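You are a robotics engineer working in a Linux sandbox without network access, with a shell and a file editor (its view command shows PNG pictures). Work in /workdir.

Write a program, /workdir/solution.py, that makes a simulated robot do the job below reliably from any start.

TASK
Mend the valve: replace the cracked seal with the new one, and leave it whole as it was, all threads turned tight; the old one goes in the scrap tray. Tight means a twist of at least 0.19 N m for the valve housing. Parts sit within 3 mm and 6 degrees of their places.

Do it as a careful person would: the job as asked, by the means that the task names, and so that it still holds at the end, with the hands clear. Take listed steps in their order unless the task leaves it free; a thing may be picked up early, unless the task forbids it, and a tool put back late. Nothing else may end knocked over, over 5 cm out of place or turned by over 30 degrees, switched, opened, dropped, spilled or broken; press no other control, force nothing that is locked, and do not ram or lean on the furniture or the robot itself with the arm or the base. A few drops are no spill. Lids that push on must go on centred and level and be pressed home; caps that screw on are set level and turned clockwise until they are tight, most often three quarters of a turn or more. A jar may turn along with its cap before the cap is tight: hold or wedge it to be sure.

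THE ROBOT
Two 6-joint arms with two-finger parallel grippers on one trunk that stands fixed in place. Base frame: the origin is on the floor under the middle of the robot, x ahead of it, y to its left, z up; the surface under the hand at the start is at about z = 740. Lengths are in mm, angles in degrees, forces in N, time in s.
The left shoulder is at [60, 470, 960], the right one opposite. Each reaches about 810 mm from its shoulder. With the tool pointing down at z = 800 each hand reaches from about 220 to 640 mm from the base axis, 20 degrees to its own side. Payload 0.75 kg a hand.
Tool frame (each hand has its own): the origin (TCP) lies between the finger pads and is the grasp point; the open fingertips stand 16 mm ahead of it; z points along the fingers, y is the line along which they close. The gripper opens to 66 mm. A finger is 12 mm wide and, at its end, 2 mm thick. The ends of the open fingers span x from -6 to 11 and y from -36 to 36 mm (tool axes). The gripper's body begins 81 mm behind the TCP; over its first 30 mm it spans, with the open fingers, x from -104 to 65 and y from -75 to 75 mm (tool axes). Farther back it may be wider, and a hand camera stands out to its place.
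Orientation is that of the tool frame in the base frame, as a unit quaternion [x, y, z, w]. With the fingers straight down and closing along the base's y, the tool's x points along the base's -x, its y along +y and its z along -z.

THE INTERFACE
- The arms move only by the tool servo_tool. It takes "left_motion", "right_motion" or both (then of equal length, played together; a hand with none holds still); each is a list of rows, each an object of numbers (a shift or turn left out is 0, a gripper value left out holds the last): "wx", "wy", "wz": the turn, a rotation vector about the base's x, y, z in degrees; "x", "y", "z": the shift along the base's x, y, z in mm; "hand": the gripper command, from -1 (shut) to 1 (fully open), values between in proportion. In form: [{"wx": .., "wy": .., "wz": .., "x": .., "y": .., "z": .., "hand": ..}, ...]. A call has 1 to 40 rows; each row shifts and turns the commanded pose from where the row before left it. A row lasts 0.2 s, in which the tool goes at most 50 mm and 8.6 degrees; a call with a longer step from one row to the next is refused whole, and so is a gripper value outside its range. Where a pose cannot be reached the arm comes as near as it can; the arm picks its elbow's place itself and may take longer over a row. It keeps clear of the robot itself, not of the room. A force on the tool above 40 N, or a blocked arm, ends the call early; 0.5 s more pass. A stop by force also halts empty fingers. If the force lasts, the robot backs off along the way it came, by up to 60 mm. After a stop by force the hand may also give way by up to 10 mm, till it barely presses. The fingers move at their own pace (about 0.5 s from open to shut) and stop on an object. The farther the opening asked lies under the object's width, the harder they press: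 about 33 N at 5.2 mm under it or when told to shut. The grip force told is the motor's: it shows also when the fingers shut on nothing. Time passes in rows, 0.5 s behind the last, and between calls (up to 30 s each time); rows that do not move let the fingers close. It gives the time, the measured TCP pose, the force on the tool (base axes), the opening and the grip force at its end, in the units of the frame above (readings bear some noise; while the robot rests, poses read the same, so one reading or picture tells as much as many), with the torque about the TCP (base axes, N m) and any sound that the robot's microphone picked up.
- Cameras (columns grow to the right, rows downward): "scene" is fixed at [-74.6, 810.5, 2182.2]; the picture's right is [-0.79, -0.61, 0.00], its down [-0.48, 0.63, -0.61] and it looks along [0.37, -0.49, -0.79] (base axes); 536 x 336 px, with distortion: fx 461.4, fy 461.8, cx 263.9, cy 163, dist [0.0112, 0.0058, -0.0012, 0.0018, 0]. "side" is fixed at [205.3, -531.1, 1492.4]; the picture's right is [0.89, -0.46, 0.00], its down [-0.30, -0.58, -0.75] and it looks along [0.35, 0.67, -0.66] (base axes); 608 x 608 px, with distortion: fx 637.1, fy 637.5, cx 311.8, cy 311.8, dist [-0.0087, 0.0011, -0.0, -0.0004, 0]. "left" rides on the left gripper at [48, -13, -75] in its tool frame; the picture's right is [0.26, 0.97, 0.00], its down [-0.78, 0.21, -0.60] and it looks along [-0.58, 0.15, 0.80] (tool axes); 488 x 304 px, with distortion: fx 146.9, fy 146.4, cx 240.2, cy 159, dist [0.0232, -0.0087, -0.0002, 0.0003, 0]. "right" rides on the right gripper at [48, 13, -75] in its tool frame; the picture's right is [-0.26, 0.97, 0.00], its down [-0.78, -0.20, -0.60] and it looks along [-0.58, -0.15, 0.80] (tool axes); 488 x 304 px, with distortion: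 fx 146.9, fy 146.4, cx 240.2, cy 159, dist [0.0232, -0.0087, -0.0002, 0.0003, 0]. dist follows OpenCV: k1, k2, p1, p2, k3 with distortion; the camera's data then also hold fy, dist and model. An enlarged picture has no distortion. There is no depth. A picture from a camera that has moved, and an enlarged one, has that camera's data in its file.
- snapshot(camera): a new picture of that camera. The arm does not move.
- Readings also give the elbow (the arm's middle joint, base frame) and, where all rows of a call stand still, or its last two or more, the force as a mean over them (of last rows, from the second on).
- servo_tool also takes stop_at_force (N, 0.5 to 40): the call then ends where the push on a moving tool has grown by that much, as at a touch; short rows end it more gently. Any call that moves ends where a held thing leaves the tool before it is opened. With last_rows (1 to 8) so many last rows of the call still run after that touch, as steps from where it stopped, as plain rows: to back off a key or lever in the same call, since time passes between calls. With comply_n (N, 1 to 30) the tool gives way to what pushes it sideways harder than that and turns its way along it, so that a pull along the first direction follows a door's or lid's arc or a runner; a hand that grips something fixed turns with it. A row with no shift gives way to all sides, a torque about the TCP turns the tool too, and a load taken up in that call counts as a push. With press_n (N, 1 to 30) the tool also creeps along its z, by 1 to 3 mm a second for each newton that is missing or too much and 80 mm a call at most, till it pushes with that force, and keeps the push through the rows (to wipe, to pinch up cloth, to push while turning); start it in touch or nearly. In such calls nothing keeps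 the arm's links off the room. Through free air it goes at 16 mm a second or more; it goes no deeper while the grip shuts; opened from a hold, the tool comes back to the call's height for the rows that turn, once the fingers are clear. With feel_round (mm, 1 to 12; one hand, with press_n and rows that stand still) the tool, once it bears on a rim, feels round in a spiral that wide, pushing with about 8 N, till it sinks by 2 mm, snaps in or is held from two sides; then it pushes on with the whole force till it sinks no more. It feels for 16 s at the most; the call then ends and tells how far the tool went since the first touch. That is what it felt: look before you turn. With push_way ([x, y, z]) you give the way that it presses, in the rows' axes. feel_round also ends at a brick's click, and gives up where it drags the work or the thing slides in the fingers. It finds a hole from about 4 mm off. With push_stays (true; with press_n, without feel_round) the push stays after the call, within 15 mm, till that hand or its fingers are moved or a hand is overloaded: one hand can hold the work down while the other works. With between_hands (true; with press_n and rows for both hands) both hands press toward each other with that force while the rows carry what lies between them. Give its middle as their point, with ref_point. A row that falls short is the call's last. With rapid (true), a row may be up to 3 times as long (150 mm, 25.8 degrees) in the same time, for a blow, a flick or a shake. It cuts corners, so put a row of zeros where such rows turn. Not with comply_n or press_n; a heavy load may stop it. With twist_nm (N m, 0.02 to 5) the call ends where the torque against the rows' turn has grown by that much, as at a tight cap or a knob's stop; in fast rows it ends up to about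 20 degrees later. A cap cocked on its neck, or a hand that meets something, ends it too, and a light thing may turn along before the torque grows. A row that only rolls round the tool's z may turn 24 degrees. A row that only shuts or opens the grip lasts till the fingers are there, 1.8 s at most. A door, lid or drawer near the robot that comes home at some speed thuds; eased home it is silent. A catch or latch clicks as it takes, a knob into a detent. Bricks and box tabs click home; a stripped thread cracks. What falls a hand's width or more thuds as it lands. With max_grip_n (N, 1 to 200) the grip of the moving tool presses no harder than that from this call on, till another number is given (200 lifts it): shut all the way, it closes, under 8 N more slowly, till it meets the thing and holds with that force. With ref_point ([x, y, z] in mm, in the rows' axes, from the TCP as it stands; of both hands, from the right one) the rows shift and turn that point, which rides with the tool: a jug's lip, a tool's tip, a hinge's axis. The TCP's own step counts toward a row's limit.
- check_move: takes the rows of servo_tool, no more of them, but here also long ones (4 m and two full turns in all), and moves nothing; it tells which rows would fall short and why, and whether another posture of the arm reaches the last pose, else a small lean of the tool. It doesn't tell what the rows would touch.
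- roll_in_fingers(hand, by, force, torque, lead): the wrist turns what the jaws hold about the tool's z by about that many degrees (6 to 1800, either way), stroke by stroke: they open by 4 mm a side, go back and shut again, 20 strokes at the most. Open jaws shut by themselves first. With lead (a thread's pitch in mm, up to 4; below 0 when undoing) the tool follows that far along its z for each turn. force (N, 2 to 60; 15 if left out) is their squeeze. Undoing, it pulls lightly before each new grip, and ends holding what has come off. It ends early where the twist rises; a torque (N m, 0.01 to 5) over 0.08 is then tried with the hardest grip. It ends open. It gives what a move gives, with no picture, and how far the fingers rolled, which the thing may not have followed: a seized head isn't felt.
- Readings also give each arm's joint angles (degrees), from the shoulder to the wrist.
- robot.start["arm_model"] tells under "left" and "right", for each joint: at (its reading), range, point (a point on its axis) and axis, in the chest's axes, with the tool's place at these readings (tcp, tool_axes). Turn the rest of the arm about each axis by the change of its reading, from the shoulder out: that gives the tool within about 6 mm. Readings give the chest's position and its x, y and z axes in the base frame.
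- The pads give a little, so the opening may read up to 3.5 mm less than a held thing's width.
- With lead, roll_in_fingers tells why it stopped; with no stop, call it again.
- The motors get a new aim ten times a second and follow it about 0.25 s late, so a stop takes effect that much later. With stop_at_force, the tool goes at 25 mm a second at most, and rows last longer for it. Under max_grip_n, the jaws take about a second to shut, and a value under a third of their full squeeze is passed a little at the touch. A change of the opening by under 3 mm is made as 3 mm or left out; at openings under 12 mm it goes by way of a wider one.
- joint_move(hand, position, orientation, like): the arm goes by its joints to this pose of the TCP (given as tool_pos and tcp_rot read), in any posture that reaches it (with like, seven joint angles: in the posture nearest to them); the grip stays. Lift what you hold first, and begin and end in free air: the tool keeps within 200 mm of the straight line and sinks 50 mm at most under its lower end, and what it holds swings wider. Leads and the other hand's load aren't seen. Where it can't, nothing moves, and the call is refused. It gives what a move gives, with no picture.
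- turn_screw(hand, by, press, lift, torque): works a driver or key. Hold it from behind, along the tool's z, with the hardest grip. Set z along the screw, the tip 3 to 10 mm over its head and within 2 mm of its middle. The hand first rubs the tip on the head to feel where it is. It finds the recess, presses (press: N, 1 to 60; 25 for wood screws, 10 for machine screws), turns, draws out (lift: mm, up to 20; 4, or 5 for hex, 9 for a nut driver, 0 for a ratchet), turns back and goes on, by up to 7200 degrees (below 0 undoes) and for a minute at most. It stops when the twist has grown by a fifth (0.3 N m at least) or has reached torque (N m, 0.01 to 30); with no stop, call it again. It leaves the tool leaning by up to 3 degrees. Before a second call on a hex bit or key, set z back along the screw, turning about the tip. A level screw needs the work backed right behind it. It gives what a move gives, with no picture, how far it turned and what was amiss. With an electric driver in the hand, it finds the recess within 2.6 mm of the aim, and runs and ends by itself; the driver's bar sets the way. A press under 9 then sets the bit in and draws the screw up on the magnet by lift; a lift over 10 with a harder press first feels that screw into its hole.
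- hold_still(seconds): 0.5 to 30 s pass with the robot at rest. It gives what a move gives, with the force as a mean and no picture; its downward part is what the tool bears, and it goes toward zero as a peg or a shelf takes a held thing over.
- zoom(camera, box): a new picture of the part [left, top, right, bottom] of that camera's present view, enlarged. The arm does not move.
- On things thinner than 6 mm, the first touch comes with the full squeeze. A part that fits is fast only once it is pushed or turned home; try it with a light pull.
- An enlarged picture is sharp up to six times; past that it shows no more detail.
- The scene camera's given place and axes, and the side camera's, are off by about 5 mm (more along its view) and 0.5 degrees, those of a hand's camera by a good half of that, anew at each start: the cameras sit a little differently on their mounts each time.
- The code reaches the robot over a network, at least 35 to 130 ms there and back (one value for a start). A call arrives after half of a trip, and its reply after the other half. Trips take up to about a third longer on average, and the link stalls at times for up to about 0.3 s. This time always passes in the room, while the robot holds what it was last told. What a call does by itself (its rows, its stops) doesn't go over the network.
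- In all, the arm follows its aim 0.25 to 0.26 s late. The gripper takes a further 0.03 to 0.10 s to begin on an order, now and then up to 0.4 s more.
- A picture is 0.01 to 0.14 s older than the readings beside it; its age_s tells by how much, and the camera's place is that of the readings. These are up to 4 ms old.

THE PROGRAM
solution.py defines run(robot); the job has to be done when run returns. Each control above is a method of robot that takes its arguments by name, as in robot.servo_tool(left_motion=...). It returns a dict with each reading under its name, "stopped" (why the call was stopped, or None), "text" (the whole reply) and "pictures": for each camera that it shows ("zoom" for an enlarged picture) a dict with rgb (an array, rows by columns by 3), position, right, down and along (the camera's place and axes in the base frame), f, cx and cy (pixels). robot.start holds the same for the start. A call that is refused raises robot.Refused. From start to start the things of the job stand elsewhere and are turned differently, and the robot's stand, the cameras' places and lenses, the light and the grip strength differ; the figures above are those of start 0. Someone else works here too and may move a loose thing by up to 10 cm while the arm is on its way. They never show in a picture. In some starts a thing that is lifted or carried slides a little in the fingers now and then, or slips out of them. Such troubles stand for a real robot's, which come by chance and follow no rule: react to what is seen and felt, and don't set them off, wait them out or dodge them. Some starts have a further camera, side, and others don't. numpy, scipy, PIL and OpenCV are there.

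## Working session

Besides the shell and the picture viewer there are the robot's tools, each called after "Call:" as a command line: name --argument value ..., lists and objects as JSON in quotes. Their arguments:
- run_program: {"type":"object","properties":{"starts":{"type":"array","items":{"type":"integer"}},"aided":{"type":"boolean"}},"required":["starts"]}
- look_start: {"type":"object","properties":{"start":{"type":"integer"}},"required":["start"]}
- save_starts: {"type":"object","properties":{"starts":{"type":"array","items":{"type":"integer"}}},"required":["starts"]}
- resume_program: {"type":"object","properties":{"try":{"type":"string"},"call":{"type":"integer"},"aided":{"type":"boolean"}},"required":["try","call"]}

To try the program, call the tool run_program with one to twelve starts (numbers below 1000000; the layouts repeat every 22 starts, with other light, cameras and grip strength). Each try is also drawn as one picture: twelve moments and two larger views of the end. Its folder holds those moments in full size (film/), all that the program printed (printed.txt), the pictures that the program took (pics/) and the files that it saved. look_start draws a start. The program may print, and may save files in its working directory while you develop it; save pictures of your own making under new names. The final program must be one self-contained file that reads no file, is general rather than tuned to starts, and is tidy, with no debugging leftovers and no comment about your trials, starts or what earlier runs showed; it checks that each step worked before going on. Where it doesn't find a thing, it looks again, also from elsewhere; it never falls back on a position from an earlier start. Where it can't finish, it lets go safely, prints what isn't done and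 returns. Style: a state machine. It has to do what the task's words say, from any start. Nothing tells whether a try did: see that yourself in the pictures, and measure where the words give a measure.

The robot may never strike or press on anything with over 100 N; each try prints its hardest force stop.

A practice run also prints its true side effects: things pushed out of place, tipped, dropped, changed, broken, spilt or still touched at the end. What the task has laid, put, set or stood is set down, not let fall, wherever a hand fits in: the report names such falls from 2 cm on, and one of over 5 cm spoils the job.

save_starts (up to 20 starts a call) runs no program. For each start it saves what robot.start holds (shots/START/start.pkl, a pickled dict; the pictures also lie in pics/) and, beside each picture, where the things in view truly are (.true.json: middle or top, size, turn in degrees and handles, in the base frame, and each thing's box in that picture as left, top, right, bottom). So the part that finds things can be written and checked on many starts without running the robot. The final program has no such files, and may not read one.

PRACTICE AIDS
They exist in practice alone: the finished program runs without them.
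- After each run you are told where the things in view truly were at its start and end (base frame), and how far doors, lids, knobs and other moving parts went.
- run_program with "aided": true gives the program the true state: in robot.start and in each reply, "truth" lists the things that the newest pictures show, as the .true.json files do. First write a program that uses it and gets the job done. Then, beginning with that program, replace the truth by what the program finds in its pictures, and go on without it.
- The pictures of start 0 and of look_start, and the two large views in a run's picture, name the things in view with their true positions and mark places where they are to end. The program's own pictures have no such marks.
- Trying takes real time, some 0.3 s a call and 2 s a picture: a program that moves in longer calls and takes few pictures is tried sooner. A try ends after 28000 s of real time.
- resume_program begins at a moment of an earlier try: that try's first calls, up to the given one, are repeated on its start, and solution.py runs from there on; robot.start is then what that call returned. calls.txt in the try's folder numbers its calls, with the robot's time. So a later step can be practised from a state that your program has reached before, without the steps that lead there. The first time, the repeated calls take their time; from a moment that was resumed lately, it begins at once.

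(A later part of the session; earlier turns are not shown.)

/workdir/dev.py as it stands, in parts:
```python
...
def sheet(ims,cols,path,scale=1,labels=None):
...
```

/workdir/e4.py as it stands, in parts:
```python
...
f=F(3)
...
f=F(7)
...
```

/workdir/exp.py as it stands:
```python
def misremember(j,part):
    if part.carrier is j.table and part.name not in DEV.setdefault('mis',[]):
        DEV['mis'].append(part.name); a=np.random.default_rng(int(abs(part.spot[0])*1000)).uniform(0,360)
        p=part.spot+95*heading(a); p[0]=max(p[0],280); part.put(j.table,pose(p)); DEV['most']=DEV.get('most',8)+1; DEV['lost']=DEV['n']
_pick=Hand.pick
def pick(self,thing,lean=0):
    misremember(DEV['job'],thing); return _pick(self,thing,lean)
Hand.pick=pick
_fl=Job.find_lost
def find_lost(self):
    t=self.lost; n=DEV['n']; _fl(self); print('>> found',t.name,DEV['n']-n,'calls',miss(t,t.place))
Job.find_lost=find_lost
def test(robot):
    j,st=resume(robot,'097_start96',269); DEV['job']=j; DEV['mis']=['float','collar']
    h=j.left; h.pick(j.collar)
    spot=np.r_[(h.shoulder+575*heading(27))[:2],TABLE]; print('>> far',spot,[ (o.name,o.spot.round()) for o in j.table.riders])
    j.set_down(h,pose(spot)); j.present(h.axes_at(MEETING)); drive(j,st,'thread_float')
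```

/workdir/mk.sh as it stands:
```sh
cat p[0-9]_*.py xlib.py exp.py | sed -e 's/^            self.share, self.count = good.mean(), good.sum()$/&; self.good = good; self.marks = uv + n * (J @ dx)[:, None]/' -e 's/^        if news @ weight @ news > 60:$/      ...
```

Call:
run_program --starts '[100,101,102,103,104,105,106,107,108,109,110,111]' --aided false

```text
start 100: the program ran to its end; ended at 1130 s after 590 calls; force stops 0; side effects: none; picture: runs/102_start100/film.png
truly, at the start (base frame, mm): valve piston middle [520.0, 260.0, 822.0], turned -90.0 degrees; new seal middle [519.0, -58.0, 762.0], turned -79.0 degrees; backing collar middle [520.0, 260.0, 799.0], turned -90.0 degrees; valve housing middle [520.0, 260.0, 804.0], turned -90.0 degrees; housing lid middle [520.0, 260.0, 845.0], turned -90.0 degrees; overflow funnel middle [520.0, 260.0, 884.0], turned -90.0 degrees; cracked seal middle [520.0, 260.0, 789.0], turned -90.0 degrees; scrap top [520.0, -230.0, 744.0], turned -90.0 degrees; seal stand middle [519.0, -58.0, 753.0], turned -79.0 degrees; scrap tray middle [520.0, -230.0, 752.0], turned -90.0 degrees
truly, at the end (base frame, mm): valve piston middle [520.0, 259.0, 822.0], turned -92.0 degrees; new seal middle [520.0, 260.0, 789.0], turned -98.0 degrees; backing collar middle [520.0, 259.0, 799.0], turned -113.0 degrees; valve housing middle [520.0, 260.0, 804.0], turned -90.0 degrees; housing lid middle [520.0, 260.0, 845.0], turned -112.0 degrees; overflow funnel middle [520.0, 259.0, 884.0], turned -92.0 degrees; cracked seal middle [521.0, -231.0, 746.0], turned 165.0 degrees; scrap top [520.0, -230.0, 744.0], turned -90.0 degrees; scrap tray middle [520.0, -230.0, 752.0], turned -90.0 degrees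; seal stand middle [519.0, -57.0, 753.0], turned -79.0 degrees
the valve is mended

start 101: the program ran to its end; ended at 1109 s after 556 calls; force stops 0; side effects: none; picture: runs/102_start101/film.png
truly, at the start (base frame, mm): valve piston middle [470.0, 310.0, 822.0], turned -90.0 degrees; new seal middle [475.0, 83.0, 762.0], turned -67.0 degrees; valve housing middle [470.0, 310.0, 804.0], turned -90.0 degrees; housing lid middle [470.0, 310.0, 845.0], turned -90.0 degrees; overflow funnel middle [470.0, 310.0, 884.0], turned -90.0 degrees; scrap top [470.0, -180.0, 744.0], turned -90.0 degrees; scrap tray middle [470.0, -180.0, 752.0], turned -90.0 degrees
truly, at the end (base frame, mm): valve piston middle [470.0, 310.0, 822.0], turned -98.0 degrees; new seal middle [470.0, 310.0, 789.0], turned -48.0 degrees; valve housing middle [470.0, 310.0, 804.0], turned -90.0 degrees; housing lid middle [470.0, 310.0, 845.0], turned -112.0 degrees; overflow funnel middle [470.0, 310.0, 884.0], turned -94.0 degrees; cracked seal middle [471.0, -181.0, 746.0], turned 157.0 degrees; scrap top [470.0, -180.0, 744.0], turned -90.0 degrees; scrap tray middle [470.0, -180.0, 752.0], turned -90.0 degrees; seal stand middle [475.0, 83.0, 753.0], turned -67.0 degrees
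the valve is mended

start 102: the program ran to its end; ended at 1085 s after 535 calls; force stops 0; side effects: none; picture: runs/102_start102/film.png
truly, at the start (base frame, mm): valve piston middle [520.0, 260.0, 822.0], turned -90.0 degrees; new seal middle [463.0, 38.0, 762.0], turned -53.0 degrees; valve housing middle [520.0, 260.0, 804.0], turned -90.0 degrees; housing lid middle [520.0, 260.0, 845.0], turned -90.0 degrees; overflow funnel middle [520.0, 260.0, 884.0], turned -90.0 degrees; cracked seal middle [520.0, 260.0, 789.0], turned -90.0 degrees; scrap top [520.0, -230.0, 744.0], turned -90.0 degrees; seal stand middle [463.0, 38.0, 753.0], turned -53.0 degrees; scrap tray middle [520.0, -230.0, 752.0], turned -90.0 degrees
truly, at the end (base frame, mm): valve piston middle [520.0, 260.0, 822.0], turned -96.0 degrees; new seal middle [521.0, 259.0, 789.0], turned -38.0 degrees; valve housing middle [520.0, 260.0, 804.0], turned -90.0 degrees; housing lid middle [520.0, 260.0, 846.0], turned -112.0 degrees; overflow funnel middle [520.0, 260.0, 884.0], turned -95.0 degrees; cracked seal middle [520.0, -229.0, 746.0], turned 157.0 degrees; scrap top [520.0, -230.0, 744.0], turned -90.0 degrees; scrap tray middle [520.0, -230.0, 752.0], turned -90.0 degrees; seal stand middle [463.0, 38.0, 753.0], turned -53.0 degrees
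the valve is mended

start 103: the program ran to its end; ended at 1142 s after 560 calls; force stops 0; side effects: none; picture: runs/102_start103/film.png
truly, at the start (base frame, mm): valve piston middle [570.0, 310.0, 822.0], turned -90.0 degrees; new seal middle [603.0, 35.0, 762.0], turned -88.0 degrees; valve housing middle [570.0, 310.0, 804.0], turned -90.0 degrees; housing lid middle [570.0, 310.0, 845.0], turned -90.0 degrees; overflow funnel middle [570.0, 310.0, 884.0], turned -90.0 degrees; cracked seal middle [570.0, 310.0, 789.0], turned -90.0 degrees; scrap top [570.0, -180.0, 744.0], turned -90.0 degrees; seal stand middle [603.0, 35.0, 753.0], turned -88.0 degrees; scrap tray middle [570.0, -180.0, 752.0], turned -90.0 degrees
truly, at the end (base frame, mm): valve piston middle [570.0, 310.0, 822.0], turned -97.0 degrees; new seal middle [570.0, 310.0, 789.0], turned -107.0 degrees; backing collar middle [570.0, 310.0, 799.0], turned -112.0 degrees; valve housing middle [570.0, 310.0, 804.0], turned -90.0 degrees; housing lid middle [570.0, 310.0, 845.0], turned -116.0 degrees; overflow funnel middle [570.0, 310.0, 884.0], turned -90.0 degrees; cracked seal middle [572.0, -188.0, 746.0], turned 165.0 degrees; scrap top [570.0, -186.0, 744.0], turned -90.0 degrees; scrap tray middle [570.0, -186.0, 752.0], turned -90.0 degrees
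the valve is mended

start 104: the program ran to its end; ended at 1161 s after 583 calls; force stops 0; side effects: none; picture: runs/102_start104/film.png
truly, at the start (base frame, mm): valve piston middle [520.0, 210.0, 822.0], turned -90.0 degrees; new seal middle [498.0, -105.0, 762.0], turned -60.0 degrees; valve housing middle [520.0, 210.0, 804.0], turned -90.0 degrees; housing lid middle [520.0, 210.0, 845.0], turned -90.0 degrees; overflow funnel middle [520.0, 210.0, 884.0], turned -90.0 degrees; scrap top [520.0, -280.0, 744.0], turned -90.0 degrees; seal stand middle [498.0, -105.0, 753.0], turned -60.0 degrees; scrap tray middle [520.0, -280.0, 752.0], turned -90.0 degrees; leaflet middle [744.0, 4.0, 873.0], turned -98.0 degrees
truly, at the end (base frame, mm): valve piston middle [519.0, 210.0, 822.0], turned -85.0 degrees; new seal middle [519.0, 210.0, 789.0], turned -86.0 degrees; valve housing middle [520.0, 210.0, 804.0], turned -90.0 degrees; housing lid middle [520.0, 210.0, 845.0], turned -109.0 degrees; overflow funnel middle [519.0, 210.0, 884.0], turned -97.0 degrees; cracked seal middle [520.0, -280.0, 746.0], turned 149.0 degrees; scrap top [520.0, -280.0, 744.0], turned -90.0 degrees; scrap tray middle [520.0, -280.0, 752.0], turned -90.0 degrees; seal stand middle [498.0, -104.0, 753.0], turned -60.0 degrees
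the valve is mended

start 105: the program ran to its end; ended at 1212 s after 609 calls; force stops 0; side effects: none; picture: runs/102_start105/film.png
truly, at the start (base frame, mm): valve piston middle [520.0, 310.0, 822.0], turned -90.0 degrees; new seal middle [543.0, -11.0, 762.0], turned -106.0 degrees; valve housing middle [520.0, 310.0, 804.0], turned -90.0 degrees; housing lid middle [520.0, 310.0, 845.0], turned -90.0 degrees; overflow funnel middle [520.0, 310.0, 884.0], turned -90.0 degrees; scrap top [520.0, -180.0, 744.0], turned -90.0 degrees; scrap tray middle [520.0, -180.0, 752.0], turned -90.0 degrees
truly, at the end (base frame, mm): valve piston middle [520.0, 310.0, 822.0], turned -95.0 degrees; new seal middle [520.0, 310.0, 789.0], turned -114.0 degrees; valve housing middle [520.0, 310.0, 804.0], turned -90.0 degrees; housing lid middle [520.0, 310.0, 845.0], turned -112.0 degrees; overflow funnel middle [520.0, 310.0, 884.0], turned -92.0 degrees; cracked seal middle [522.0, -182.0, 746.0], turned 159.0 degrees; scrap top [520.0, -180.0, 744.0], turned -90.0 degrees; scrap tray middle [520.0, -180.0, 752.0], turned -90.0 degrees; seal stand middle [542.0, -10.0, 753.0], turned -105.0 degrees
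the valve is mended

start 106: the program ran to its end; ended at 1129 s after 552 calls; force stops 0; side effects: none; picture: runs/102_start106/film.png
truly, at the start (base frame, mm): valve piston middle [520.0, 310.0, 822.0], turned -90.0 degrees; new seal middle [491.0, 124.0, 762.0], turned -97.0 degrees; valve housing middle [520.0, 310.0, 804.0], turned -90.0 degrees; housing lid middle [520.0, 310.0, 845.0], turned -90.0 degrees; overflow funnel middle [520.0, 310.0, 884.0], turned -90.0 degrees; scrap top [520.0, -180.0, 744.0], turned -90.0 degrees; seal stand middle [491.0, 124.0, 753.0], turned -97.0 degrees; scrap tray middle [520.0, -180.0, 752.0], turned -90.0 degrees
truly, at the end (base frame, mm): valve piston middle [520.0, 310.0, 822.0], turned -94.0 degrees; new seal middle [519.0, 310.0, 789.0], turned -78.0 degrees; valve housing middle [520.0, 310.0, 804.0], turned -90.0 degrees; housing lid middle [520.0, 310.0, 846.0], turned -114.0 degrees; overflow funnel middle [520.0, 310.0, 884.0], turned -90.0 degrees; cracked seal middle [522.0, -180.0, 746.0], turned 136.0 degrees; scrap top [520.0, -180.0, 744.0], turned -90.0 degrees; scrap tray middle [520.0, -180.0, 752.0], turned -90.0 degrees; seal stand middle [491.0, 124.0, 753.0], turned -97.0 degrees
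the valve is mended

start 107: the program ran to its end; ended at 1103 s after 544 calls; force stops 0; side effects: none; picture: runs/102_start107/film.png
truly, at the start (base frame, mm): valve piston middle [470.0, 260.0, 822.0], turned -90.0 degrees; new seal middle [485.0, 89.0, 762.0], turned -115.0 degrees; valve housing middle [470.0, 260.0, 804.0], turned -90.0 degrees; housing lid middle [470.0, 260.0, 845.0], turned -90.0 degrees; overflow funnel middle [470.0, 260.0, 884.0], turned -90.0 degrees; cracked seal middle [470.0, 260.0, 789.0], turned -90.0 degrees; scrap top [470.0, -230.0, 744.0], turned -90.0 degrees; seal stand middle [485.0, 89.0, 753.0], turned -115.0 degrees; scrap tray middle [470.0, -230.0, 752.0], turned -90.0 degrees
truly, at the end (base frame, mm): valve piston middle [470.0, 261.0, 822.0], turned -79.0 degrees; new seal middle [470.0, 260.0, 789.0], turned -98.0 degrees; valve housing middle [470.0, 260.0, 804.0], turned -90.0 degrees; housing lid middle [470.0, 260.0, 845.0], turned -112.0 degrees; overflow funnel middle [470.0, 261.0, 884.0], turned -93.0 degrees; cracked seal middle [471.0, -230.0, 746.0], turned 165.0 degrees; scrap top [470.0, -230.0, 744.0], turned -90.0 degrees; scrap tray middle [470.0, -230.0, 752.0], turned -90.0 degrees
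the valve is mended

start 108: the program ran to its end; ended at 1148 s after 577 calls; force stops 0; side effects: none; picture: runs/102_start108/film.png
truly, at the start (base frame, mm): valve piston middle [470.0, 260.0, 822.0], turned -90.0 degrees; new seal middle [448.0, 4.0, 762.0], turned -60.0 degrees; valve housing middle [470.0, 260.0, 804.0], turned -90.0 degrees; housing lid middle [470.0, 260.0, 845.0], turned -90.0 degrees; overflow funnel middle [470.0, 260.0, 884.0], turned -90.0 degrees; cracked seal middle [470.0, 260.0, 789.0], turned -90.0 degrees; scrap top [470.0, -230.0, 744.0], turned -90.0 degrees; seal stand middle [448.0, 4.0, 753.0], turned -60.0 degrees; scrap tray middle [470.0, -230.0, 752.0], turned -90.0 degrees
truly, at the end (base frame, mm): valve piston middle [470.0, 260.0, 822.0], turned -103.0 degrees; new seal middle [470.0, 260.0, 789.0], turned -52.0 degrees; valve housing middle [470.0, 260.0, 804.0], turned -90.0 degrees; housing lid middle [470.0, 260.0, 845.0], turned -115.0 degrees; overflow funnel middle [470.0, 260.0, 884.0], turned -94.0 degrees; cracked seal middle [470.0, -232.0, 746.0], turned 156.0 degrees; scrap top [470.0, -230.0, 744.0], turned -90.0 degrees; scrap tray middle [470.0, -230.0, 752.0], turned -90.0 degrees; seal stand middle [448.0, 4.0, 753.0], turned -60.0 degrees
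the valve is mended

start 109: the program ran to its end; ended at 1106 s after 564 calls; force stops 0; side effects: none; picture: runs/102_start109/film.png
truly, at the start (base frame, mm): valve piston middle [520.0, 210.0, 822.0], turned -90.0 degrees; new seal middle [424.0, -82.0, 762.0], turned -104.0 degrees; valve housing middle [520.0, 210.0, 804.0], turned -90.0 degrees; housing lid middle [520.0, 210.0, 845.0], turned -90.0 degrees; overflow funnel middle [520.0, 210.0, 884.0], turned -90.0 degrees; cracked seal middle [520.0, 210.0, 789.0], turned -90.0 degrees; scrap top [520.0, -280.0, 744.0], turned -90.0 degrees; seal stand middle [424.0, -82.0, 753.0], turned -104.0 degrees
truly, at the end (base frame, mm): valve piston middle [520.0, 210.0, 822.0], turned -91.0 degrees; new seal middle [520.0, 210.0, 789.0], turned -103.0 degrees; valve housing middle [520.0, 210.0, 804.0], turned -90.0 degrees; housing lid middle [520.0, 210.0, 845.0], turned -112.0 degrees; overflow funnel middle [520.0, 210.0, 884.0], turned -99.0 degrees; cracked seal middle [523.0, -280.0, 746.0], turned 165.0 degrees; scrap top [520.0, -280.0, 744.0], turned -90.0 degrees; scrap tray middle [520.0, -280.0, 752.0], turned -90.0 degrees; seal stand middle [424.0, -81.0, 753.0], turned -104.0 degrees
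the valve is mended

start 110: the program ran to its end; ended at 1648 s after 881 calls; force stops 0; side effects: fv funnel on the floor; picture: runs/102_start110/film.png
truly, at the start (base frame, mm): valve piston middle [570.0, 260.0, 822.0], turned -90.0 degrees; new seal middle [489.0, 21.0, 762.0], turned -112.0 degrees; valve housing middle [570.0, 260.0, 804.0], turned -90.0 degrees; housing lid middle [570.0, 260.0, 845.0], turned -90.0 degrees; overflow funnel middle [570.0, 260.0, 884.0], turned -90.0 degrees; cracked seal middle [570.0, 260.0, 789.0], turned -90.0 degrees; scrap top [570.0, -230.0, 744.0], turned -90.0 degrees; seal stand middle [489.0, 21.0, 753.0], turned -112.0 degrees; scrap tray middle [570.0, -230.0, 752.0], turned -90.0 degrees
truly, at the end (base frame, mm): valve piston middle [569.0, 260.0, 822.0], turned -94.0 degrees; new seal middle [569.0, 261.0, 789.0], turned -105.0 degrees; valve float middle [568.0, 261.0, 819.0], turned -124.0 degrees; valve housing middle [570.0, 260.0, 804.0], turned -90.0 degrees; housing lid middle [570.0, 260.0, 845.0], turned -113.0 degrees; overflow funnel middle [427.0, -13.0, 14.0], turned 43.0 degrees; cracked seal middle [328.0, -3.0, 742.0], turned -143.0 degrees; scrap top [570.0, -230.0, 744.0], turned -90.0 degrees; scrap tray middle [570.0, -230.0, 752.0], turned -90.0 degrees; seal stand middle [489.0, 21.0, 753.0], turned -112.0 degrees
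fit_funnel: the funnel does not show on the piston
find_lost: the funnel is not found
find_lost: the funnel is not found
find_lost: the funnel is not found
find_lost: the funnel is not found
find_lost: the funnel is not found
find_lost: the funnel is not found
find_lost: the funnel is not found
not done: funnel home, housing tight, old seal scrapped

start 111: the program ran to its end; ended at 1115 s after 562 calls; force stops 0; side effects: none; picture: runs/102_start111/film.png
truly, at the start (base frame, mm): valve piston middle [520.0, 310.0, 822.0], turned -90.0 degrees; new seal middle [532.0, 38.0, 762.0], turned -80.0 degrees; valve housing middle [520.0, 310.0, 804.0], turned -90.0 degrees; housing lid middle [520.0, 310.0, 845.0], turned -90.0 degrees; overflow funnel middle [520.0, 310.0, 884.0], turned -90.0 degrees; cracked seal middle [520.0, 310.0, 789.0], turned -90.0 degrees; scrap top [520.0, -180.0, 744.0], turned -90.0 degrees; scrap tray middle [520.0, -180.0, 752.0], turned -90.0 degrees
truly, at the end (base frame, mm): valve piston middle [520.0, 310.0, 822.0], turned -98.0 degrees; new seal middle [520.0, 310.0, 789.0], turned -82.0 degrees; valve housing middle [520.0, 310.0, 804.0], turned -90.0 degrees; housing lid middle [520.0, 310.0, 845.0], turned -115.0 degrees; overflow funnel middle [520.0, 310.0, 884.0], turned -90.0 degrees; cracked seal middle [521.0, -180.0, 746.0], turned 134.0 degrees; scrap top [520.0, -180.0, 744.0], turned -90.0 degrees; scrap tray middle [520.0, -180.0, 752.0], turned -90.0 degrees; seal stand middle [532.0, 38.0, 753.0], turned -80.0 degrees
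the valve is mended
```

```bash
cd /workdir; ls runs/102_start102 runs/102_start110; head -5 runs/102_start102/calls.txt; for s in 100 102 106; do echo $s; grep -n -i -E "snap |heard|pop|click" runs/102_start$s/calls.txt | grep -v snapshot | head; done; grep -l "lid middle" -r runs/102_start102 | head
```

```text
runs/102_start102:
calls.txt
film
film.png
pics
printed.txt
solution.py

runs/102_start110:
calls.txt
film
film.png
pics
printed.txt
solution.py
1 4.9 s servo_tool
2 8.0 s servo_tool
3 8.1 s zoom
4 8.8 s zoom
5 11.6 s servo_tool
100
102
106
```

View /workdir/runs/102_start110/film.png

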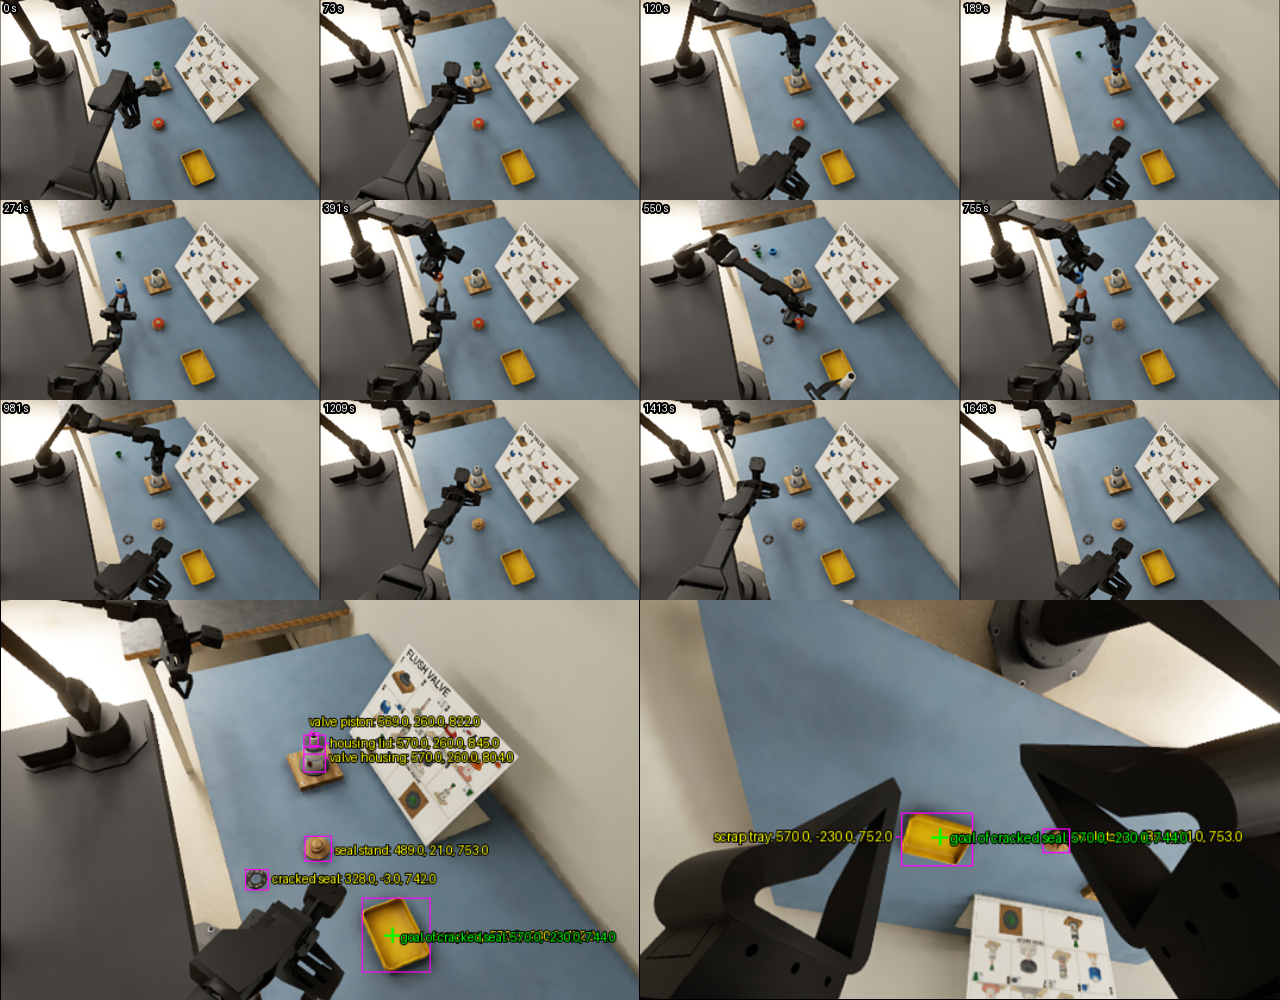

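```bash
cd /workdir; grep -n -E "zoom|snapshot" runs/102_start110/calls.txt | awk '$2>1000 && $2<1180' | cut -d: -f2 | tr '\n' ';'; echo; ls runs/102_start110/pics | grep png | sed -n 68,95p | tr '\n' ' '; ls runs/102_start110/pics | grep -c png; printf 'def test(robot):\n    drive(setup(robot))\n' > exp.py; sh mk.sh
```

```text
494 1019.8 s zoom;495 1020.2 s zoom;606 1148.5 s zoom;607 1149.4 s zoom;615 1159.8 s zoom;616 1160.2 s zoom;618 1162.2 s zoom;619 1162.6 s zoom;621 1166.0 s snapshot;623 1168.6 s snapshot;625 1172.2 s snapshot;627 1176.4 s snapshot;629 1179.4 s snapshot;
419_zoom.png 448_zoom.png 449_zoom.png 452_zoom.png 454_zoom.png 467_zoom.png 468_zoom.png 503_zoom.png 504_zoom.png 506_zoom.png 533_zoom.png 535_zoom.png 543_zoom.png 544_zoom.png 658_zoom.png 659_zoom.png 667_zoom.png 668_zoom.png 670_zoom.png 671_zoom.png 673_left.png 675_left.png 677_left.png 679_left.png 681_left.png 683_left.png 685_left.png 688_right.png 195
```

```bash
cd /workdir; python3 - <<'E'
from dev import *
fs=[f for f in sorted(glob.glob('runs/102_start110/pics/*.png')) if 533<=int(f.split('/')[-1].split('_')[0])<=673]
ims=[cv2.cvtColor(cv2.imread(f),cv2.COLOR_BGR2RGB) for f in fs]
sheet(ims[:9],3,'pics/c.png',1,[f.split('/')[-1] for f in fs[:9]])
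E
sed -n 484,612p runs/102_start110/calls.txt | awk '{printf "%s:%s ",$1,$2}'
```

```text
484:994.6 485:997.5 486:997.6 487:1000.4 488:1001.8 489:1003.8 490:1006.4 491:1009.1 492:1013.3 493:1019.8 494:1019.8 495:1020.2 496:1023.1 497:1024.7 498:1026.1 499:1027.5 500:1028.9 501:1030.2 502:1031.7 503:1033.0 504:1034.4 505:1035.5 506:1036.5 507:1037.6 508:1038.6 509:1039.6 510:1040.6 511:1041.6 512:1042.6 513:1043.6 514:1044.6 515:1045.6 516:1046.6 517:1047.6 518:1048.6 519:1049.6 520:1051.4 521:1052.8 522:1053.8 523:1054.8 524:1055.8 525:1056.8 526:1057.7 527:1058.7 528:1059.7 529:1060.7 530:1061.7 531:1062.7 532:1063.7 533:1064.7 534:1065.9 535:1067.7 536:1069.1 537:1070.5 538:1071.9 539:1073.3 540:1074.3 541:1075.3 542:1076.3 543:1077.3 544:1078.3 545:1079.3 546:1080.3 547:1081.3 548:1082.3 549:1083.3 550:1084.3 551:1085.2 552:1087.1 553:1088.5 554:1089.9 555:1091.3 556:1092.3 557:1093.3 558:1094.3 559:1095.3 560:1096.4 561:1097.4 562:1098.4 563:1099.3 564:1100.3 565:1101.3 566:1102.3 567:1103.3 568:1104.3 569:1106.1 570:1107.5 571:1108.9 572:1110.3 573:1111.3 574:1112.3 575:1113.3 576:1114.3 577:1115.3 578:1116.3 579:1117.3 580:1118.4 581:1119.3 582:1120.3 583:1121.3 584:1122.3 585:1124.1 586:1125.5 587:1126.9 588:1128.3 589:1129.7 590:1130.7 591:1131.7 592:1132.7 593:1133.8 594:1134.8 595:1135.8 596:1136.8 597:1137.8 598:1138.8 599:1139.9 600:1140.8 601:1141.9 602:1142.8 603:1143.9 604:1145.7 605:1148.4 606:1148.5 607:1149.4 608:1150.8 609:1152.3 610:1153.6 611:1154.8 612:1156.5 
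```

View /workdir/pics/c.png

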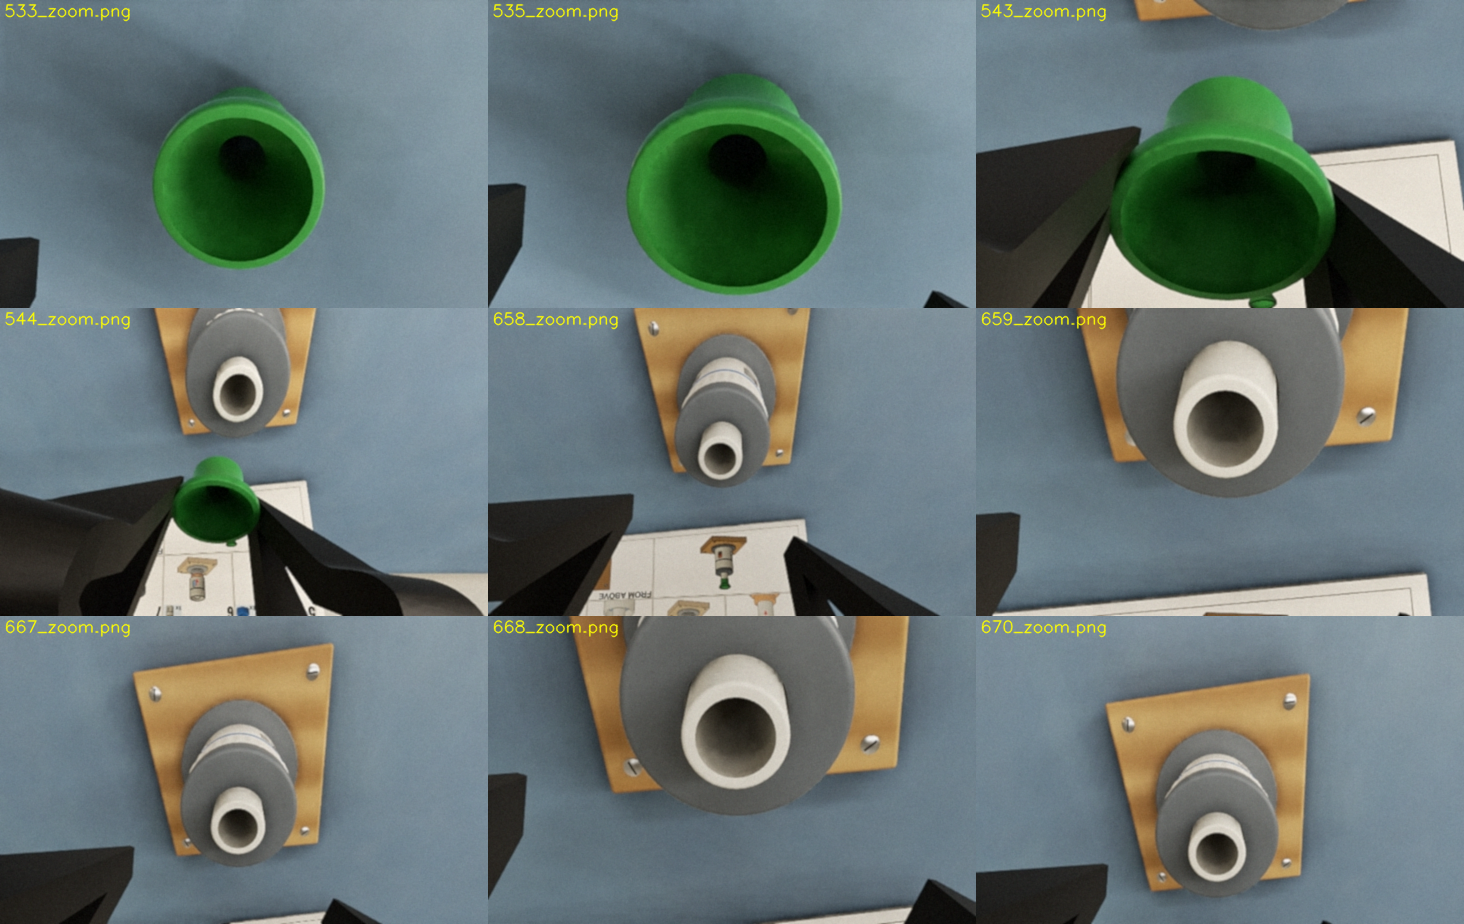

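Call:
run_program --starts '[102,106,110]' --aided true

```text
start 102: the program ran to its end; ended at 1152 s after 578 calls; force stops 0; side effects: none; picture: runs/103_start102/film.png
truly, at the start (base frame, mm): valve piston middle [520.0, 260.0, 822.0], turned -90.0 degrees; new seal middle [463.0, 38.0, 762.0], turned -53.0 degrees; valve housing middle [520.0, 260.0, 804.0], turned -90.0 degrees; housing lid middle [520.0, 260.0, 845.0], turned -90.0 degrees; overflow funnel middle [520.0, 260.0, 884.0], turned -90.0 degrees; cracked seal middle [520.0, 260.0, 789.0], turned -90.0 degrees; scrap top [520.0, -230.0, 744.0], turned -90.0 degrees; seal stand middle [463.0, 38.0, 753.0], turned -53.0 degrees; scrap tray middle [520.0, -230.0, 752.0], turned -90.0 degrees
truly, at the end (base frame, mm): valve piston middle [520.0, 260.0, 822.0], turned -97.0 degrees; new seal middle [519.0, 261.0, 789.0], turned -38.0 degrees; valve housing middle [520.0, 260.0, 804.0], turned -90.0 degrees; housing lid middle [520.0, 260.0, 845.0], turned -112.0 degrees; overflow funnel middle [520.0, 260.0, 884.0], turned -95.0 degrees; cracked seal middle [517.0, -231.0, 746.0], turned 165.0 degrees; scrap top [520.0, -230.0, 744.0], turned -90.0 degrees; scrap tray middle [520.0, -230.0, 752.0], turned -90.0 degrees; seal stand middle [464.0, 38.0, 753.0], turned -53.0 degrees
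== leave call 576 t 1145.5
END ok

start 106: the program ran to its end; ended at 1137 s after 552 calls; force stops 0; side effects: none; picture: runs/103_start106/film.png
truly, at the start (base frame, mm): valve piston middle [520.0, 310.0, 822.0], turned -90.0 degrees; new seal middle [491.0, 124.0, 762.0], turned -97.0 degrees; valve housing middle [520.0, 310.0, 804.0], turned -90.0 degrees; housing lid middle [520.0, 310.0, 845.0], turned -90.0 degrees; overflow funnel middle [520.0, 310.0, 884.0], turned -90.0 degrees; scrap top [520.0, -180.0, 744.0], turned -90.0 degrees; seal stand middle [491.0, 124.0, 753.0], turned -97.0 degrees; scrap tray middle [520.0, -180.0, 752.0], turned -90.0 degrees
truly, at the end (base frame, mm): valve piston middle [520.0, 310.0, 822.0], turned -93.0 degrees; new seal middle [519.0, 310.0, 789.0], turned -78.0 degrees; valve housing middle [520.0, 310.0, 804.0], turned -90.0 degrees; housing lid middle [520.0, 310.0, 845.0], turned -113.0 degrees; overflow funnel middle [520.0, 310.0, 884.0], turned -90.0 degrees; cracked seal middle [521.0, -180.0, 746.0], turned 134.0 degrees; scrap top [520.0, -180.0, 744.0], turned -90.0 degrees; scrap tray middle [520.0, -180.0, 752.0], turned -90.0 degrees; seal stand middle [491.0, 125.0, 753.0], turned -97.0 degrees
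== leave call 550 t 1130.3
END ok

start 110: the program ran to its end; ended at 1272 s after 619 calls; force stops 0; side effects: none; picture: runs/103_start110/film.png
truly, at the start (base frame, mm): valve piston middle [570.0, 260.0, 822.0], turned -90.0 degrees; new seal middle [489.0, 21.0, 762.0], turned -112.0 degrees; valve housing middle [570.0, 260.0, 804.0], turned -90.0 degrees; housing lid middle [570.0, 260.0, 845.0], turned -90.0 degrees; overflow funnel middle [570.0, 260.0, 884.0], turned -90.0 degrees; cracked seal middle [570.0, 260.0, 789.0], turned -90.0 degrees; scrap top [570.0, -230.0, 744.0], turned -90.0 degrees; seal stand middle [489.0, 21.0, 753.0], turned -112.0 degrees; scrap tray middle [570.0, -230.0, 752.0], turned -90.0 degrees
truly, at the end (base frame, mm): valve piston middle [569.0, 260.0, 822.0], turned -98.0 degrees; new seal middle [569.0, 260.0, 789.0], turned -108.0 degrees; backing collar middle [569.0, 260.0, 799.0], turned -120.0 degrees; valve housing middle [570.0, 260.0, 804.0], turned -90.0 degrees; housing lid middle [570.0, 260.0, 845.0], turned -116.0 degrees; overflow funnel middle [569.0, 260.0, 884.0], turned -93.0 degrees; cracked seal middle [571.0, -230.0, 746.0], turned 155.0 degrees; scrap top [570.0, -230.0, 744.0], turned -90.0 degrees; scrap tray middle [570.0, -230.0, 752.0], turned -90.0 degrees; seal stand middle [488.0, 21.0, 753.0], turned -112.0 degrees
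TROUBLE fit_funnel call 472 the funnel is not where it was ['put_on_tube', 'fetch', 'pick']
== leave call 617 t 1265.6
END ok
```

```bash
cd /workdir; for s in 110 102 106; do echo "--- $s"; awk '/^== press_seal/{p=1} /^== scrap_seal/{p=0} p' runs/103_start$s/full.txt | cut -c1-150; done
```

```text
--- 110
== press_seal call 373 t 834.7
   #53 l valve 0.99 n355 [ 0.6 -0.1  0.1 -0.  -0. ] err [6.2 0.4 0.1] tilt 0.1/0
   shove 24 calls, short 5.5 F [ 9.5 -3.3  4.4] work moved [0. 0. 0.]
   #54 l valve 0.98 n356 [-0.7 -0.1 -0.2  0.   0. ] err [ 4.9  0.3 -0.2] tilt 0.0/0
   gauge float True 36.5 err [ 5.6  0.4 -1.5] tilt 0.0/0
== fit_lid call 407 t 874.9
   #55 l lid 0.62 n140 [ 1.2  0.4 -1.1 -0.3 -1.6] err [10.1  3.7 -1.1] tilt 1.6/0
   #56 l lid 0.62 n193 [ 0.1  0.4 -0.2  0.1 -1. ] err [ 9.4  4.  -0.2] tilt 1.0/0
   close lid at [1.3 1.8 8.9] -> [1.5 1.8 9.1] w 57.4 F [-0.1  0.9 -2.5] [ 0.2  0.1 -0.6]
   #57 l lid 0.87 n279 [-0.3  0.9  0.8 -0.2 -0.5] err [5.6 0.3 0.5] tilt 0.5/0
   #58 l valve 0.94 n148 [-0.4  0.2  0.1  0.   0.1] err [5.3 0.6 0.1] tilt 0.1/0
   shove 17 calls, short 26.5 F [-7.5  2.6 -3.5] work moved [0. 0. 0.]
   #59 l valve 0.57 n144 [ 0.5 -0.   0.3 -0.1 -0.5] err [5.5 0.5 0.3] tilt 0.6/0
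   gauge lid True 97.7 err [5.6 0.4 0.7] tilt 0.0/0
== press_lid call 450 t 946.4
   #60 l valve 0.98 n312 [ 0.1  0.  -0.  -0.1 -0.2] err [ 5.5  0.6 -0. ] tilt 0.2/0
   ! call 466 servo_tool ['heard: snap']  
   shove 12 calls, short 5.1 F [ 4.8 -1.9 -0.7] work moved [0. 0. 0.]
== fit_funnel call 469 t 973.4
   #61 l funnel 0.08 n18 [-4.5 -2.  -6.8  1.1 -1.1] err [-1.1 21.8 -1.8] tilt 1.6/77
TROUBLE fit_funnel call 472 the funnel is not where it was ['put_on_tube', 'fetch', 'pick']
== recover call 472 t 981.8
== find_lost call 478 t 991.1
   #62 fallen funnel True 0 0 0 73 74 73 0 0 0 0 0 0 0 0 err [ 9.3  1.3 -2.4] tilt 76.8/77
== stand_up call 481 t 994.8
   #63 l funnel 0.80 n292 [-0.4  0.5  3.2 -0.2 -0.1] err [9.  1.8 0.7] tilt 77.0/77
   #64 l funnel 0.82 n296 [-0.4  0.3 -0.1 -0.1 -0. ] err [8.6 2.1 0.6] tilt 77.0/77
   close funnel at [-7.8 33.4  2.4] -> [-7.7 33.4  2.7] w 37.0 F [ 6.4  0.9 -0.9] [-3.8  0.  -0.8]
   #65 l funnel 0.86 n256 [ 0.6 -0.4  1.2 -0.   0.4] err [9.8 3.  1.1] tilt 76.0/75
   #66 l funnel 0.91 n279 [ 0.8 -1.1  0.4 -1.2 -0.2] err [9.7 1.4 0.7] tilt 77.2/77
   #67 l funnel 0.90 n312 [ 0.1  0.2  0.4 -0.2 -0.1] err [9.7 1.7 1. ] tilt 77.5/77
   close funnel at [-5.3 30.1  3.7] -> [-4.7 30.   4. ] w 37.0 F [-0.8 -0.7 -0.7] [ 1.7  1.3 -0.2]
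   #68 l funnel 0.79 n236 [ 0.2  0.6 -0.6  0.3  2.1] err [9.2 2.6 1.4] tilt 2.1/2
== find_lost call 514 t 1074.2
   #69 fallen funnel False 94 0 0 0 0 0 0 0 0 0 0 0 0 67 err [10.1  1.6 -1.9] tilt 1.0/0
   #70 l funnel 0.90 n123 [ 2.2 -0.4 -1.7  0.5 -1.2] err [10.1  1.8 -1.7] tilt 1.3/0
== fit_funnel call 518 t 1080.8
   #71 l funnel 0.72 n169 [-1.4  0.4  0.8 -0.3  0.5] err [8.5 2.4 0.8] tilt 0.6/0
   #72 l funnel 0.74 n226 [-0.  -0.2 -0.1 -0.2 -0.1] err [ 8.8  2.4 -0.1] tilt 0.2/0
   close funnel at [ 0.3  0.2 22.5] -> [ 0.9  0.3 22.8] w 33.0 F [ 0.8  0.4 -0.7] [1.8 1.7 0.1]
   #73 l funnel 0.76 n161 [-1.  -0.6  3.5 -0.8  0.2] err [ 4.6 -0.2  0.3] tilt 0.9/1
   #74 l valve 0.97 n146 [ 0.4 -0.2  0.  -0.1 -0.3] err [5.6 0.3 0. ] tilt 0.3/0
   shove 19 calls, short 0.7 F [-0.5 -0.7 -1.2] work moved [0. 0. 0.]
   #75 l valve 0.91 n234 [ 0.4  0.1 -0.5 -0.1 -0.2] err [ 5.8  0.6 -0.5] tilt 0.2/0
   gauge funnel True 97.7 err [6.6 0.4 0.7] tilt 0.0/0
== press_funnel call 556 t 1152.7
   #76 l valve 0.88 n295 [ 0.1 -0.3  0.  -0.2 -0.2] err [5.4 0.3 0. ] tilt 0.3/0
   ! call 578 servo_tool ['heard: snap']  
   shove 10 calls, short 12.5 F [ 0.5 -0.8  1.3] work moved [0. 0. 0.]
== tighten_housing call 581 t 1187.2
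   #77 l valve 0.92 n319 [ 0.   0.4 -0.1  0.1 -0. ] err [ 5.6  0.7 -0.1] tilt 0.1/0
   close housing at [-0.6  0.  61. ] -> [-0.5  0.4 61.1] w 57.4 F [-1.2 -0.6 -1.3] [-4.4  1.8  0.4]
--- 102
== press_seal call 371 t 825.1
   #53 l valve 0.96 n365 [-0.1  0.1 -0.3 -0.1 -0. ] err [ 4.1 -2.  -0.3] tilt 0.1/0
   shove 23 calls, short 5.5 F [ 7.2 -4.5  1.9] work moved [0. 0. 0.]
   #54 l valve 0.96 n369 [ 0.4 -0.2  0.1  0.  -0.1] err [ 4.5 -2.5  0.1] tilt 0.1/0
   gauge float True 37.1 err [ 5.2 -2.3 -0.9] tilt 0.0/0
== fit_lid call 407 t 870.2
   #55 l lid 0.87 n198 [ 0.7  0.3 -0.4  0.5 -0.8] err [ 8.5 -2.6 -0.4] tilt 0.9/0
   #56 l lid 0.77 n223 [-0.2  0.2  0.6 -0.   0. ] err [ 8.1 -2.6  0.6] tilt 0.0/0
   close lid at [-0.4  0.2  8.2] -> [-0.3  0.3  8.3] w 57.4 F [ 2.5 -0.6 -1.4] [ 2.2  0.4 -0.3]
   #57 l lid 0.88 n276 [-0.1  0.5  0.7 -0.  -0.3] err [ 3.7 -2.6  0.2] tilt 0.4/0
   #58 l valve 0.92 n204 [-0.1  0.  -0.1 -0.1 -0.2] err [ 3.9 -2.2 -0.1] tilt 0.2/0
   shove 35 calls, short 0.7 F [-2.3  0.5 -1.3] work moved [0. 0. 0.]
   #59 l valve 0.94 n300 [ 0.2 -0.1 -0.4 -0.   0. ] err [ 4.3 -2.4 -0.4] tilt 0.0/0
   gauge lid True 98.0 err [ 4.2 -2.3  1. ] tilt 0.0/0
== press_lid call 462 t 949.1
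   #60 l valve 0.94 n302 [-0.1  0.  -0.2  0.   0. ] err [ 4.1 -2.3 -0.2] tilt 0.0/0
   ! call 478 servo_tool ['heard: snap']  
   shove 12 calls, short 5.1 F [ 2.  -1.4  0.6] work moved [0. 0. 0.]
== fit_funnel call 481 t 975.7
   #61 l funnel 1.00 n241 [ 1.2 -0.1  0.2 -0.1 -0.2] err [ 9.5 -1.5  0.2] tilt 0.2/0
   #62 l funnel 0.99 n309 [ 0.6  0.3  0.1 -0.  -0.2] err [10.  -1.2  0.1] tilt 0.2/0
   close funnel at [ 0.1 -0.2 22.8] -> [ 0.1  0.1 22.8] w 33.4 F [ 6.5  0.3 -1.5] [5.9 0.4 0.4]
   #63 l funnel 0.85 n189 [-1.7  0.7  0.7  0.4  0.4] err [ 3.2 -3.3  0.8] tilt 0.4/0
   #64 l valve 0.97 n205 [-0.3 -0.1 -0.5 -0.1 -0.1] err [ 3.8 -2.3 -0.5] tilt 0.1/0
   shove 11 calls, short 0.3 F [ 3.  -0.9  1.6] work moved [0. 0. 0.]
   #65 l valve 0.96 n331 [ 0.3 -0.1  0.2 -0.1 -0.1] err [ 4.3 -2.3  0.2] tilt 0.1/0
   gauge funnel True 97.5 err [ 4.2 -3.3  0.5] tilt 0.0/0
== press_funnel call 518 t 1036.9
   #66 l valve 0.95 n332 [-0.  -0.  -0.3 -0.  -0. ] err [ 4.1 -2.3 -0.3] tilt 0.0/0
   ! call 533 servo_tool ['heard: snap']  
   shove 10 calls, short 13.2 F [10.1 -4.6  3.7] work moved [0. 0. 0.]
== tighten_housing call 536 t 1061.5
   #67 l valve 0.95 n342 [ 0.1 -0.   0.3  0.   0.1] err [ 4.3 -2.3  0.3] tilt 0.1/0
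   close housing at [-1.   0.2 62.5] -> [-0.8  0.3 62.5] w 57.9 F [-4.   1.8 -1.7] [0.5 1.7 0.4]
--- 106
== press_seal call 353 t 813.2
   #53 l valve 0.90 n334 [-0.  -0.2 -0.  -0.3 -0.2] err [10.6  1.2 -0. ] tilt 0.4/0
   shove 23 calls, short 5.3 F [-5.   0.6 -1.3] work moved [0. 0. 0.]
   #54 l valve 0.89 n340 [ 0.1  0.2  0.1  0.  -0. ] err [10.9  1.1  0.1] tilt 0.0/0
   gauge float True 37.6 err [10.8  0.  -0.4] tilt 0.0/0
== fit_lid call 386 t 854.0
   #55 l lid 0.76 n188 [ 0.9 -0.   0.3 -0.1 -0. ] err [11.8  1.3  0.3] tilt 0.1/0
   #56 l lid 0.78 n244 [-0.2  0.1  0.3 -0.2 -0.1] err [11.7  1.5  0.3] tilt 0.2/0
   close lid at [-0.7 -0.4  7.7] -> [ 0.2 -0.   8.3] w 57.4 F [-11.1  -1.8  -1.4] [-5.5 -0.7 -0.3]
   #57 l lid 0.88 n285 [ 0.4 -0.7  0.3 -0.  -0.6] err [10.3  1.3 -0.2] tilt 0.6/0
   #58 l valve 0.84 n217 [ 0.2  0.  -0.2 -0.2 -0.2] err [10.8  1.2 -0.2] tilt 0.3/0
   shove 22 calls, short 0.4 F [-13.4   5.2  -3.7] work moved [0. 0. 0.]
   #59 l valve 0.84 n281 [-0.2  0.1 -0.3 -0.1  0.1] err [10.7  1.1 -0.3] tilt 0.1/0
   gauge lid True 97.4 err [10.8  1.   0.4] tilt 0.0/0
== press_lid call 435 t 931.1
   #60 l valve 0.84 n280 [ 0.2 -0.1 -0.1 -0.1 -0.1] err [11.   0.9 -0.1] tilt 0.1/0
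   ! call 454 servo_tool ['heard: snap']  
   shove 11 calls, short 5.4 F [-0.9  0.9 -1.5] work moved [0. 0. 0.]
== fit_funnel call 457 t 963.1
   #61 l funnel 0.96 n232 [ 1.5 -0.2 -0.3 -0.4 -0.8] err [11.7  1.5 -0.3] tilt 0.9/0
   #62 l funnel 0.88 n275 [ 0.   0.1  0.2  0.  -0.5] err [11.2  1.8  0.2] tilt 0.5/0
   close funnel at [-2.2 -2.1 20.8] -> [-1.8 -1.  21.4] w 33.4 F [ 2.2  0.5 -2.7] [-4.2 -0.8 -0.6]
   #63 l funnel 0.88 n195 [-0.8 -0.5  1.2  0.5  0.5] err [10.6  0.8  0.8] tilt 0.5/0
   #64 l valve 0.86 n215 [-0.  -0.2 -0.7 -0.3 -0.1] err [10.6  1.1 -0.7] tilt 0.3/0
   shove 16 calls, short 1.0 F [ 7.4 -3.3  2.3] work moved [0. 0. 0.]
   #65 l valve 0.91 n330 [ 0.4  0.3  0.1 -0.  -0.1] err [11.   1.3  0.1] tilt 0.1/0
   gauge funnel True 97.9 err [11.8  1.   0.9] tilt 0.0/0
== press_funnel call 498 t 1028.9
   #66 l valve 0.85 n311 [-0.1 -0.  -0.4 -0.  -0.1] err [10.6  1.  -0.4] tilt 0.1/0
   ! call 511 servo_tool ['heard: snap']  
   shove 8 calls, short 12.9 F [ 8.1 -3.   3.3] work moved [0. 0. 0.]
== tighten_housing call 514 t 1052.0
   #67 l valve 0.89 n321 [ 0.  -0.2  0.6  0.   0.2] err [11.1  0.8  0.6] tilt 0.2/0
   close housing at [-0.3 -0.1 61.6] -> [-0.   0.2 61.8] w 56.9 F [1.6 0.2 0. ] [-7.8  2.4  0.5]
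```

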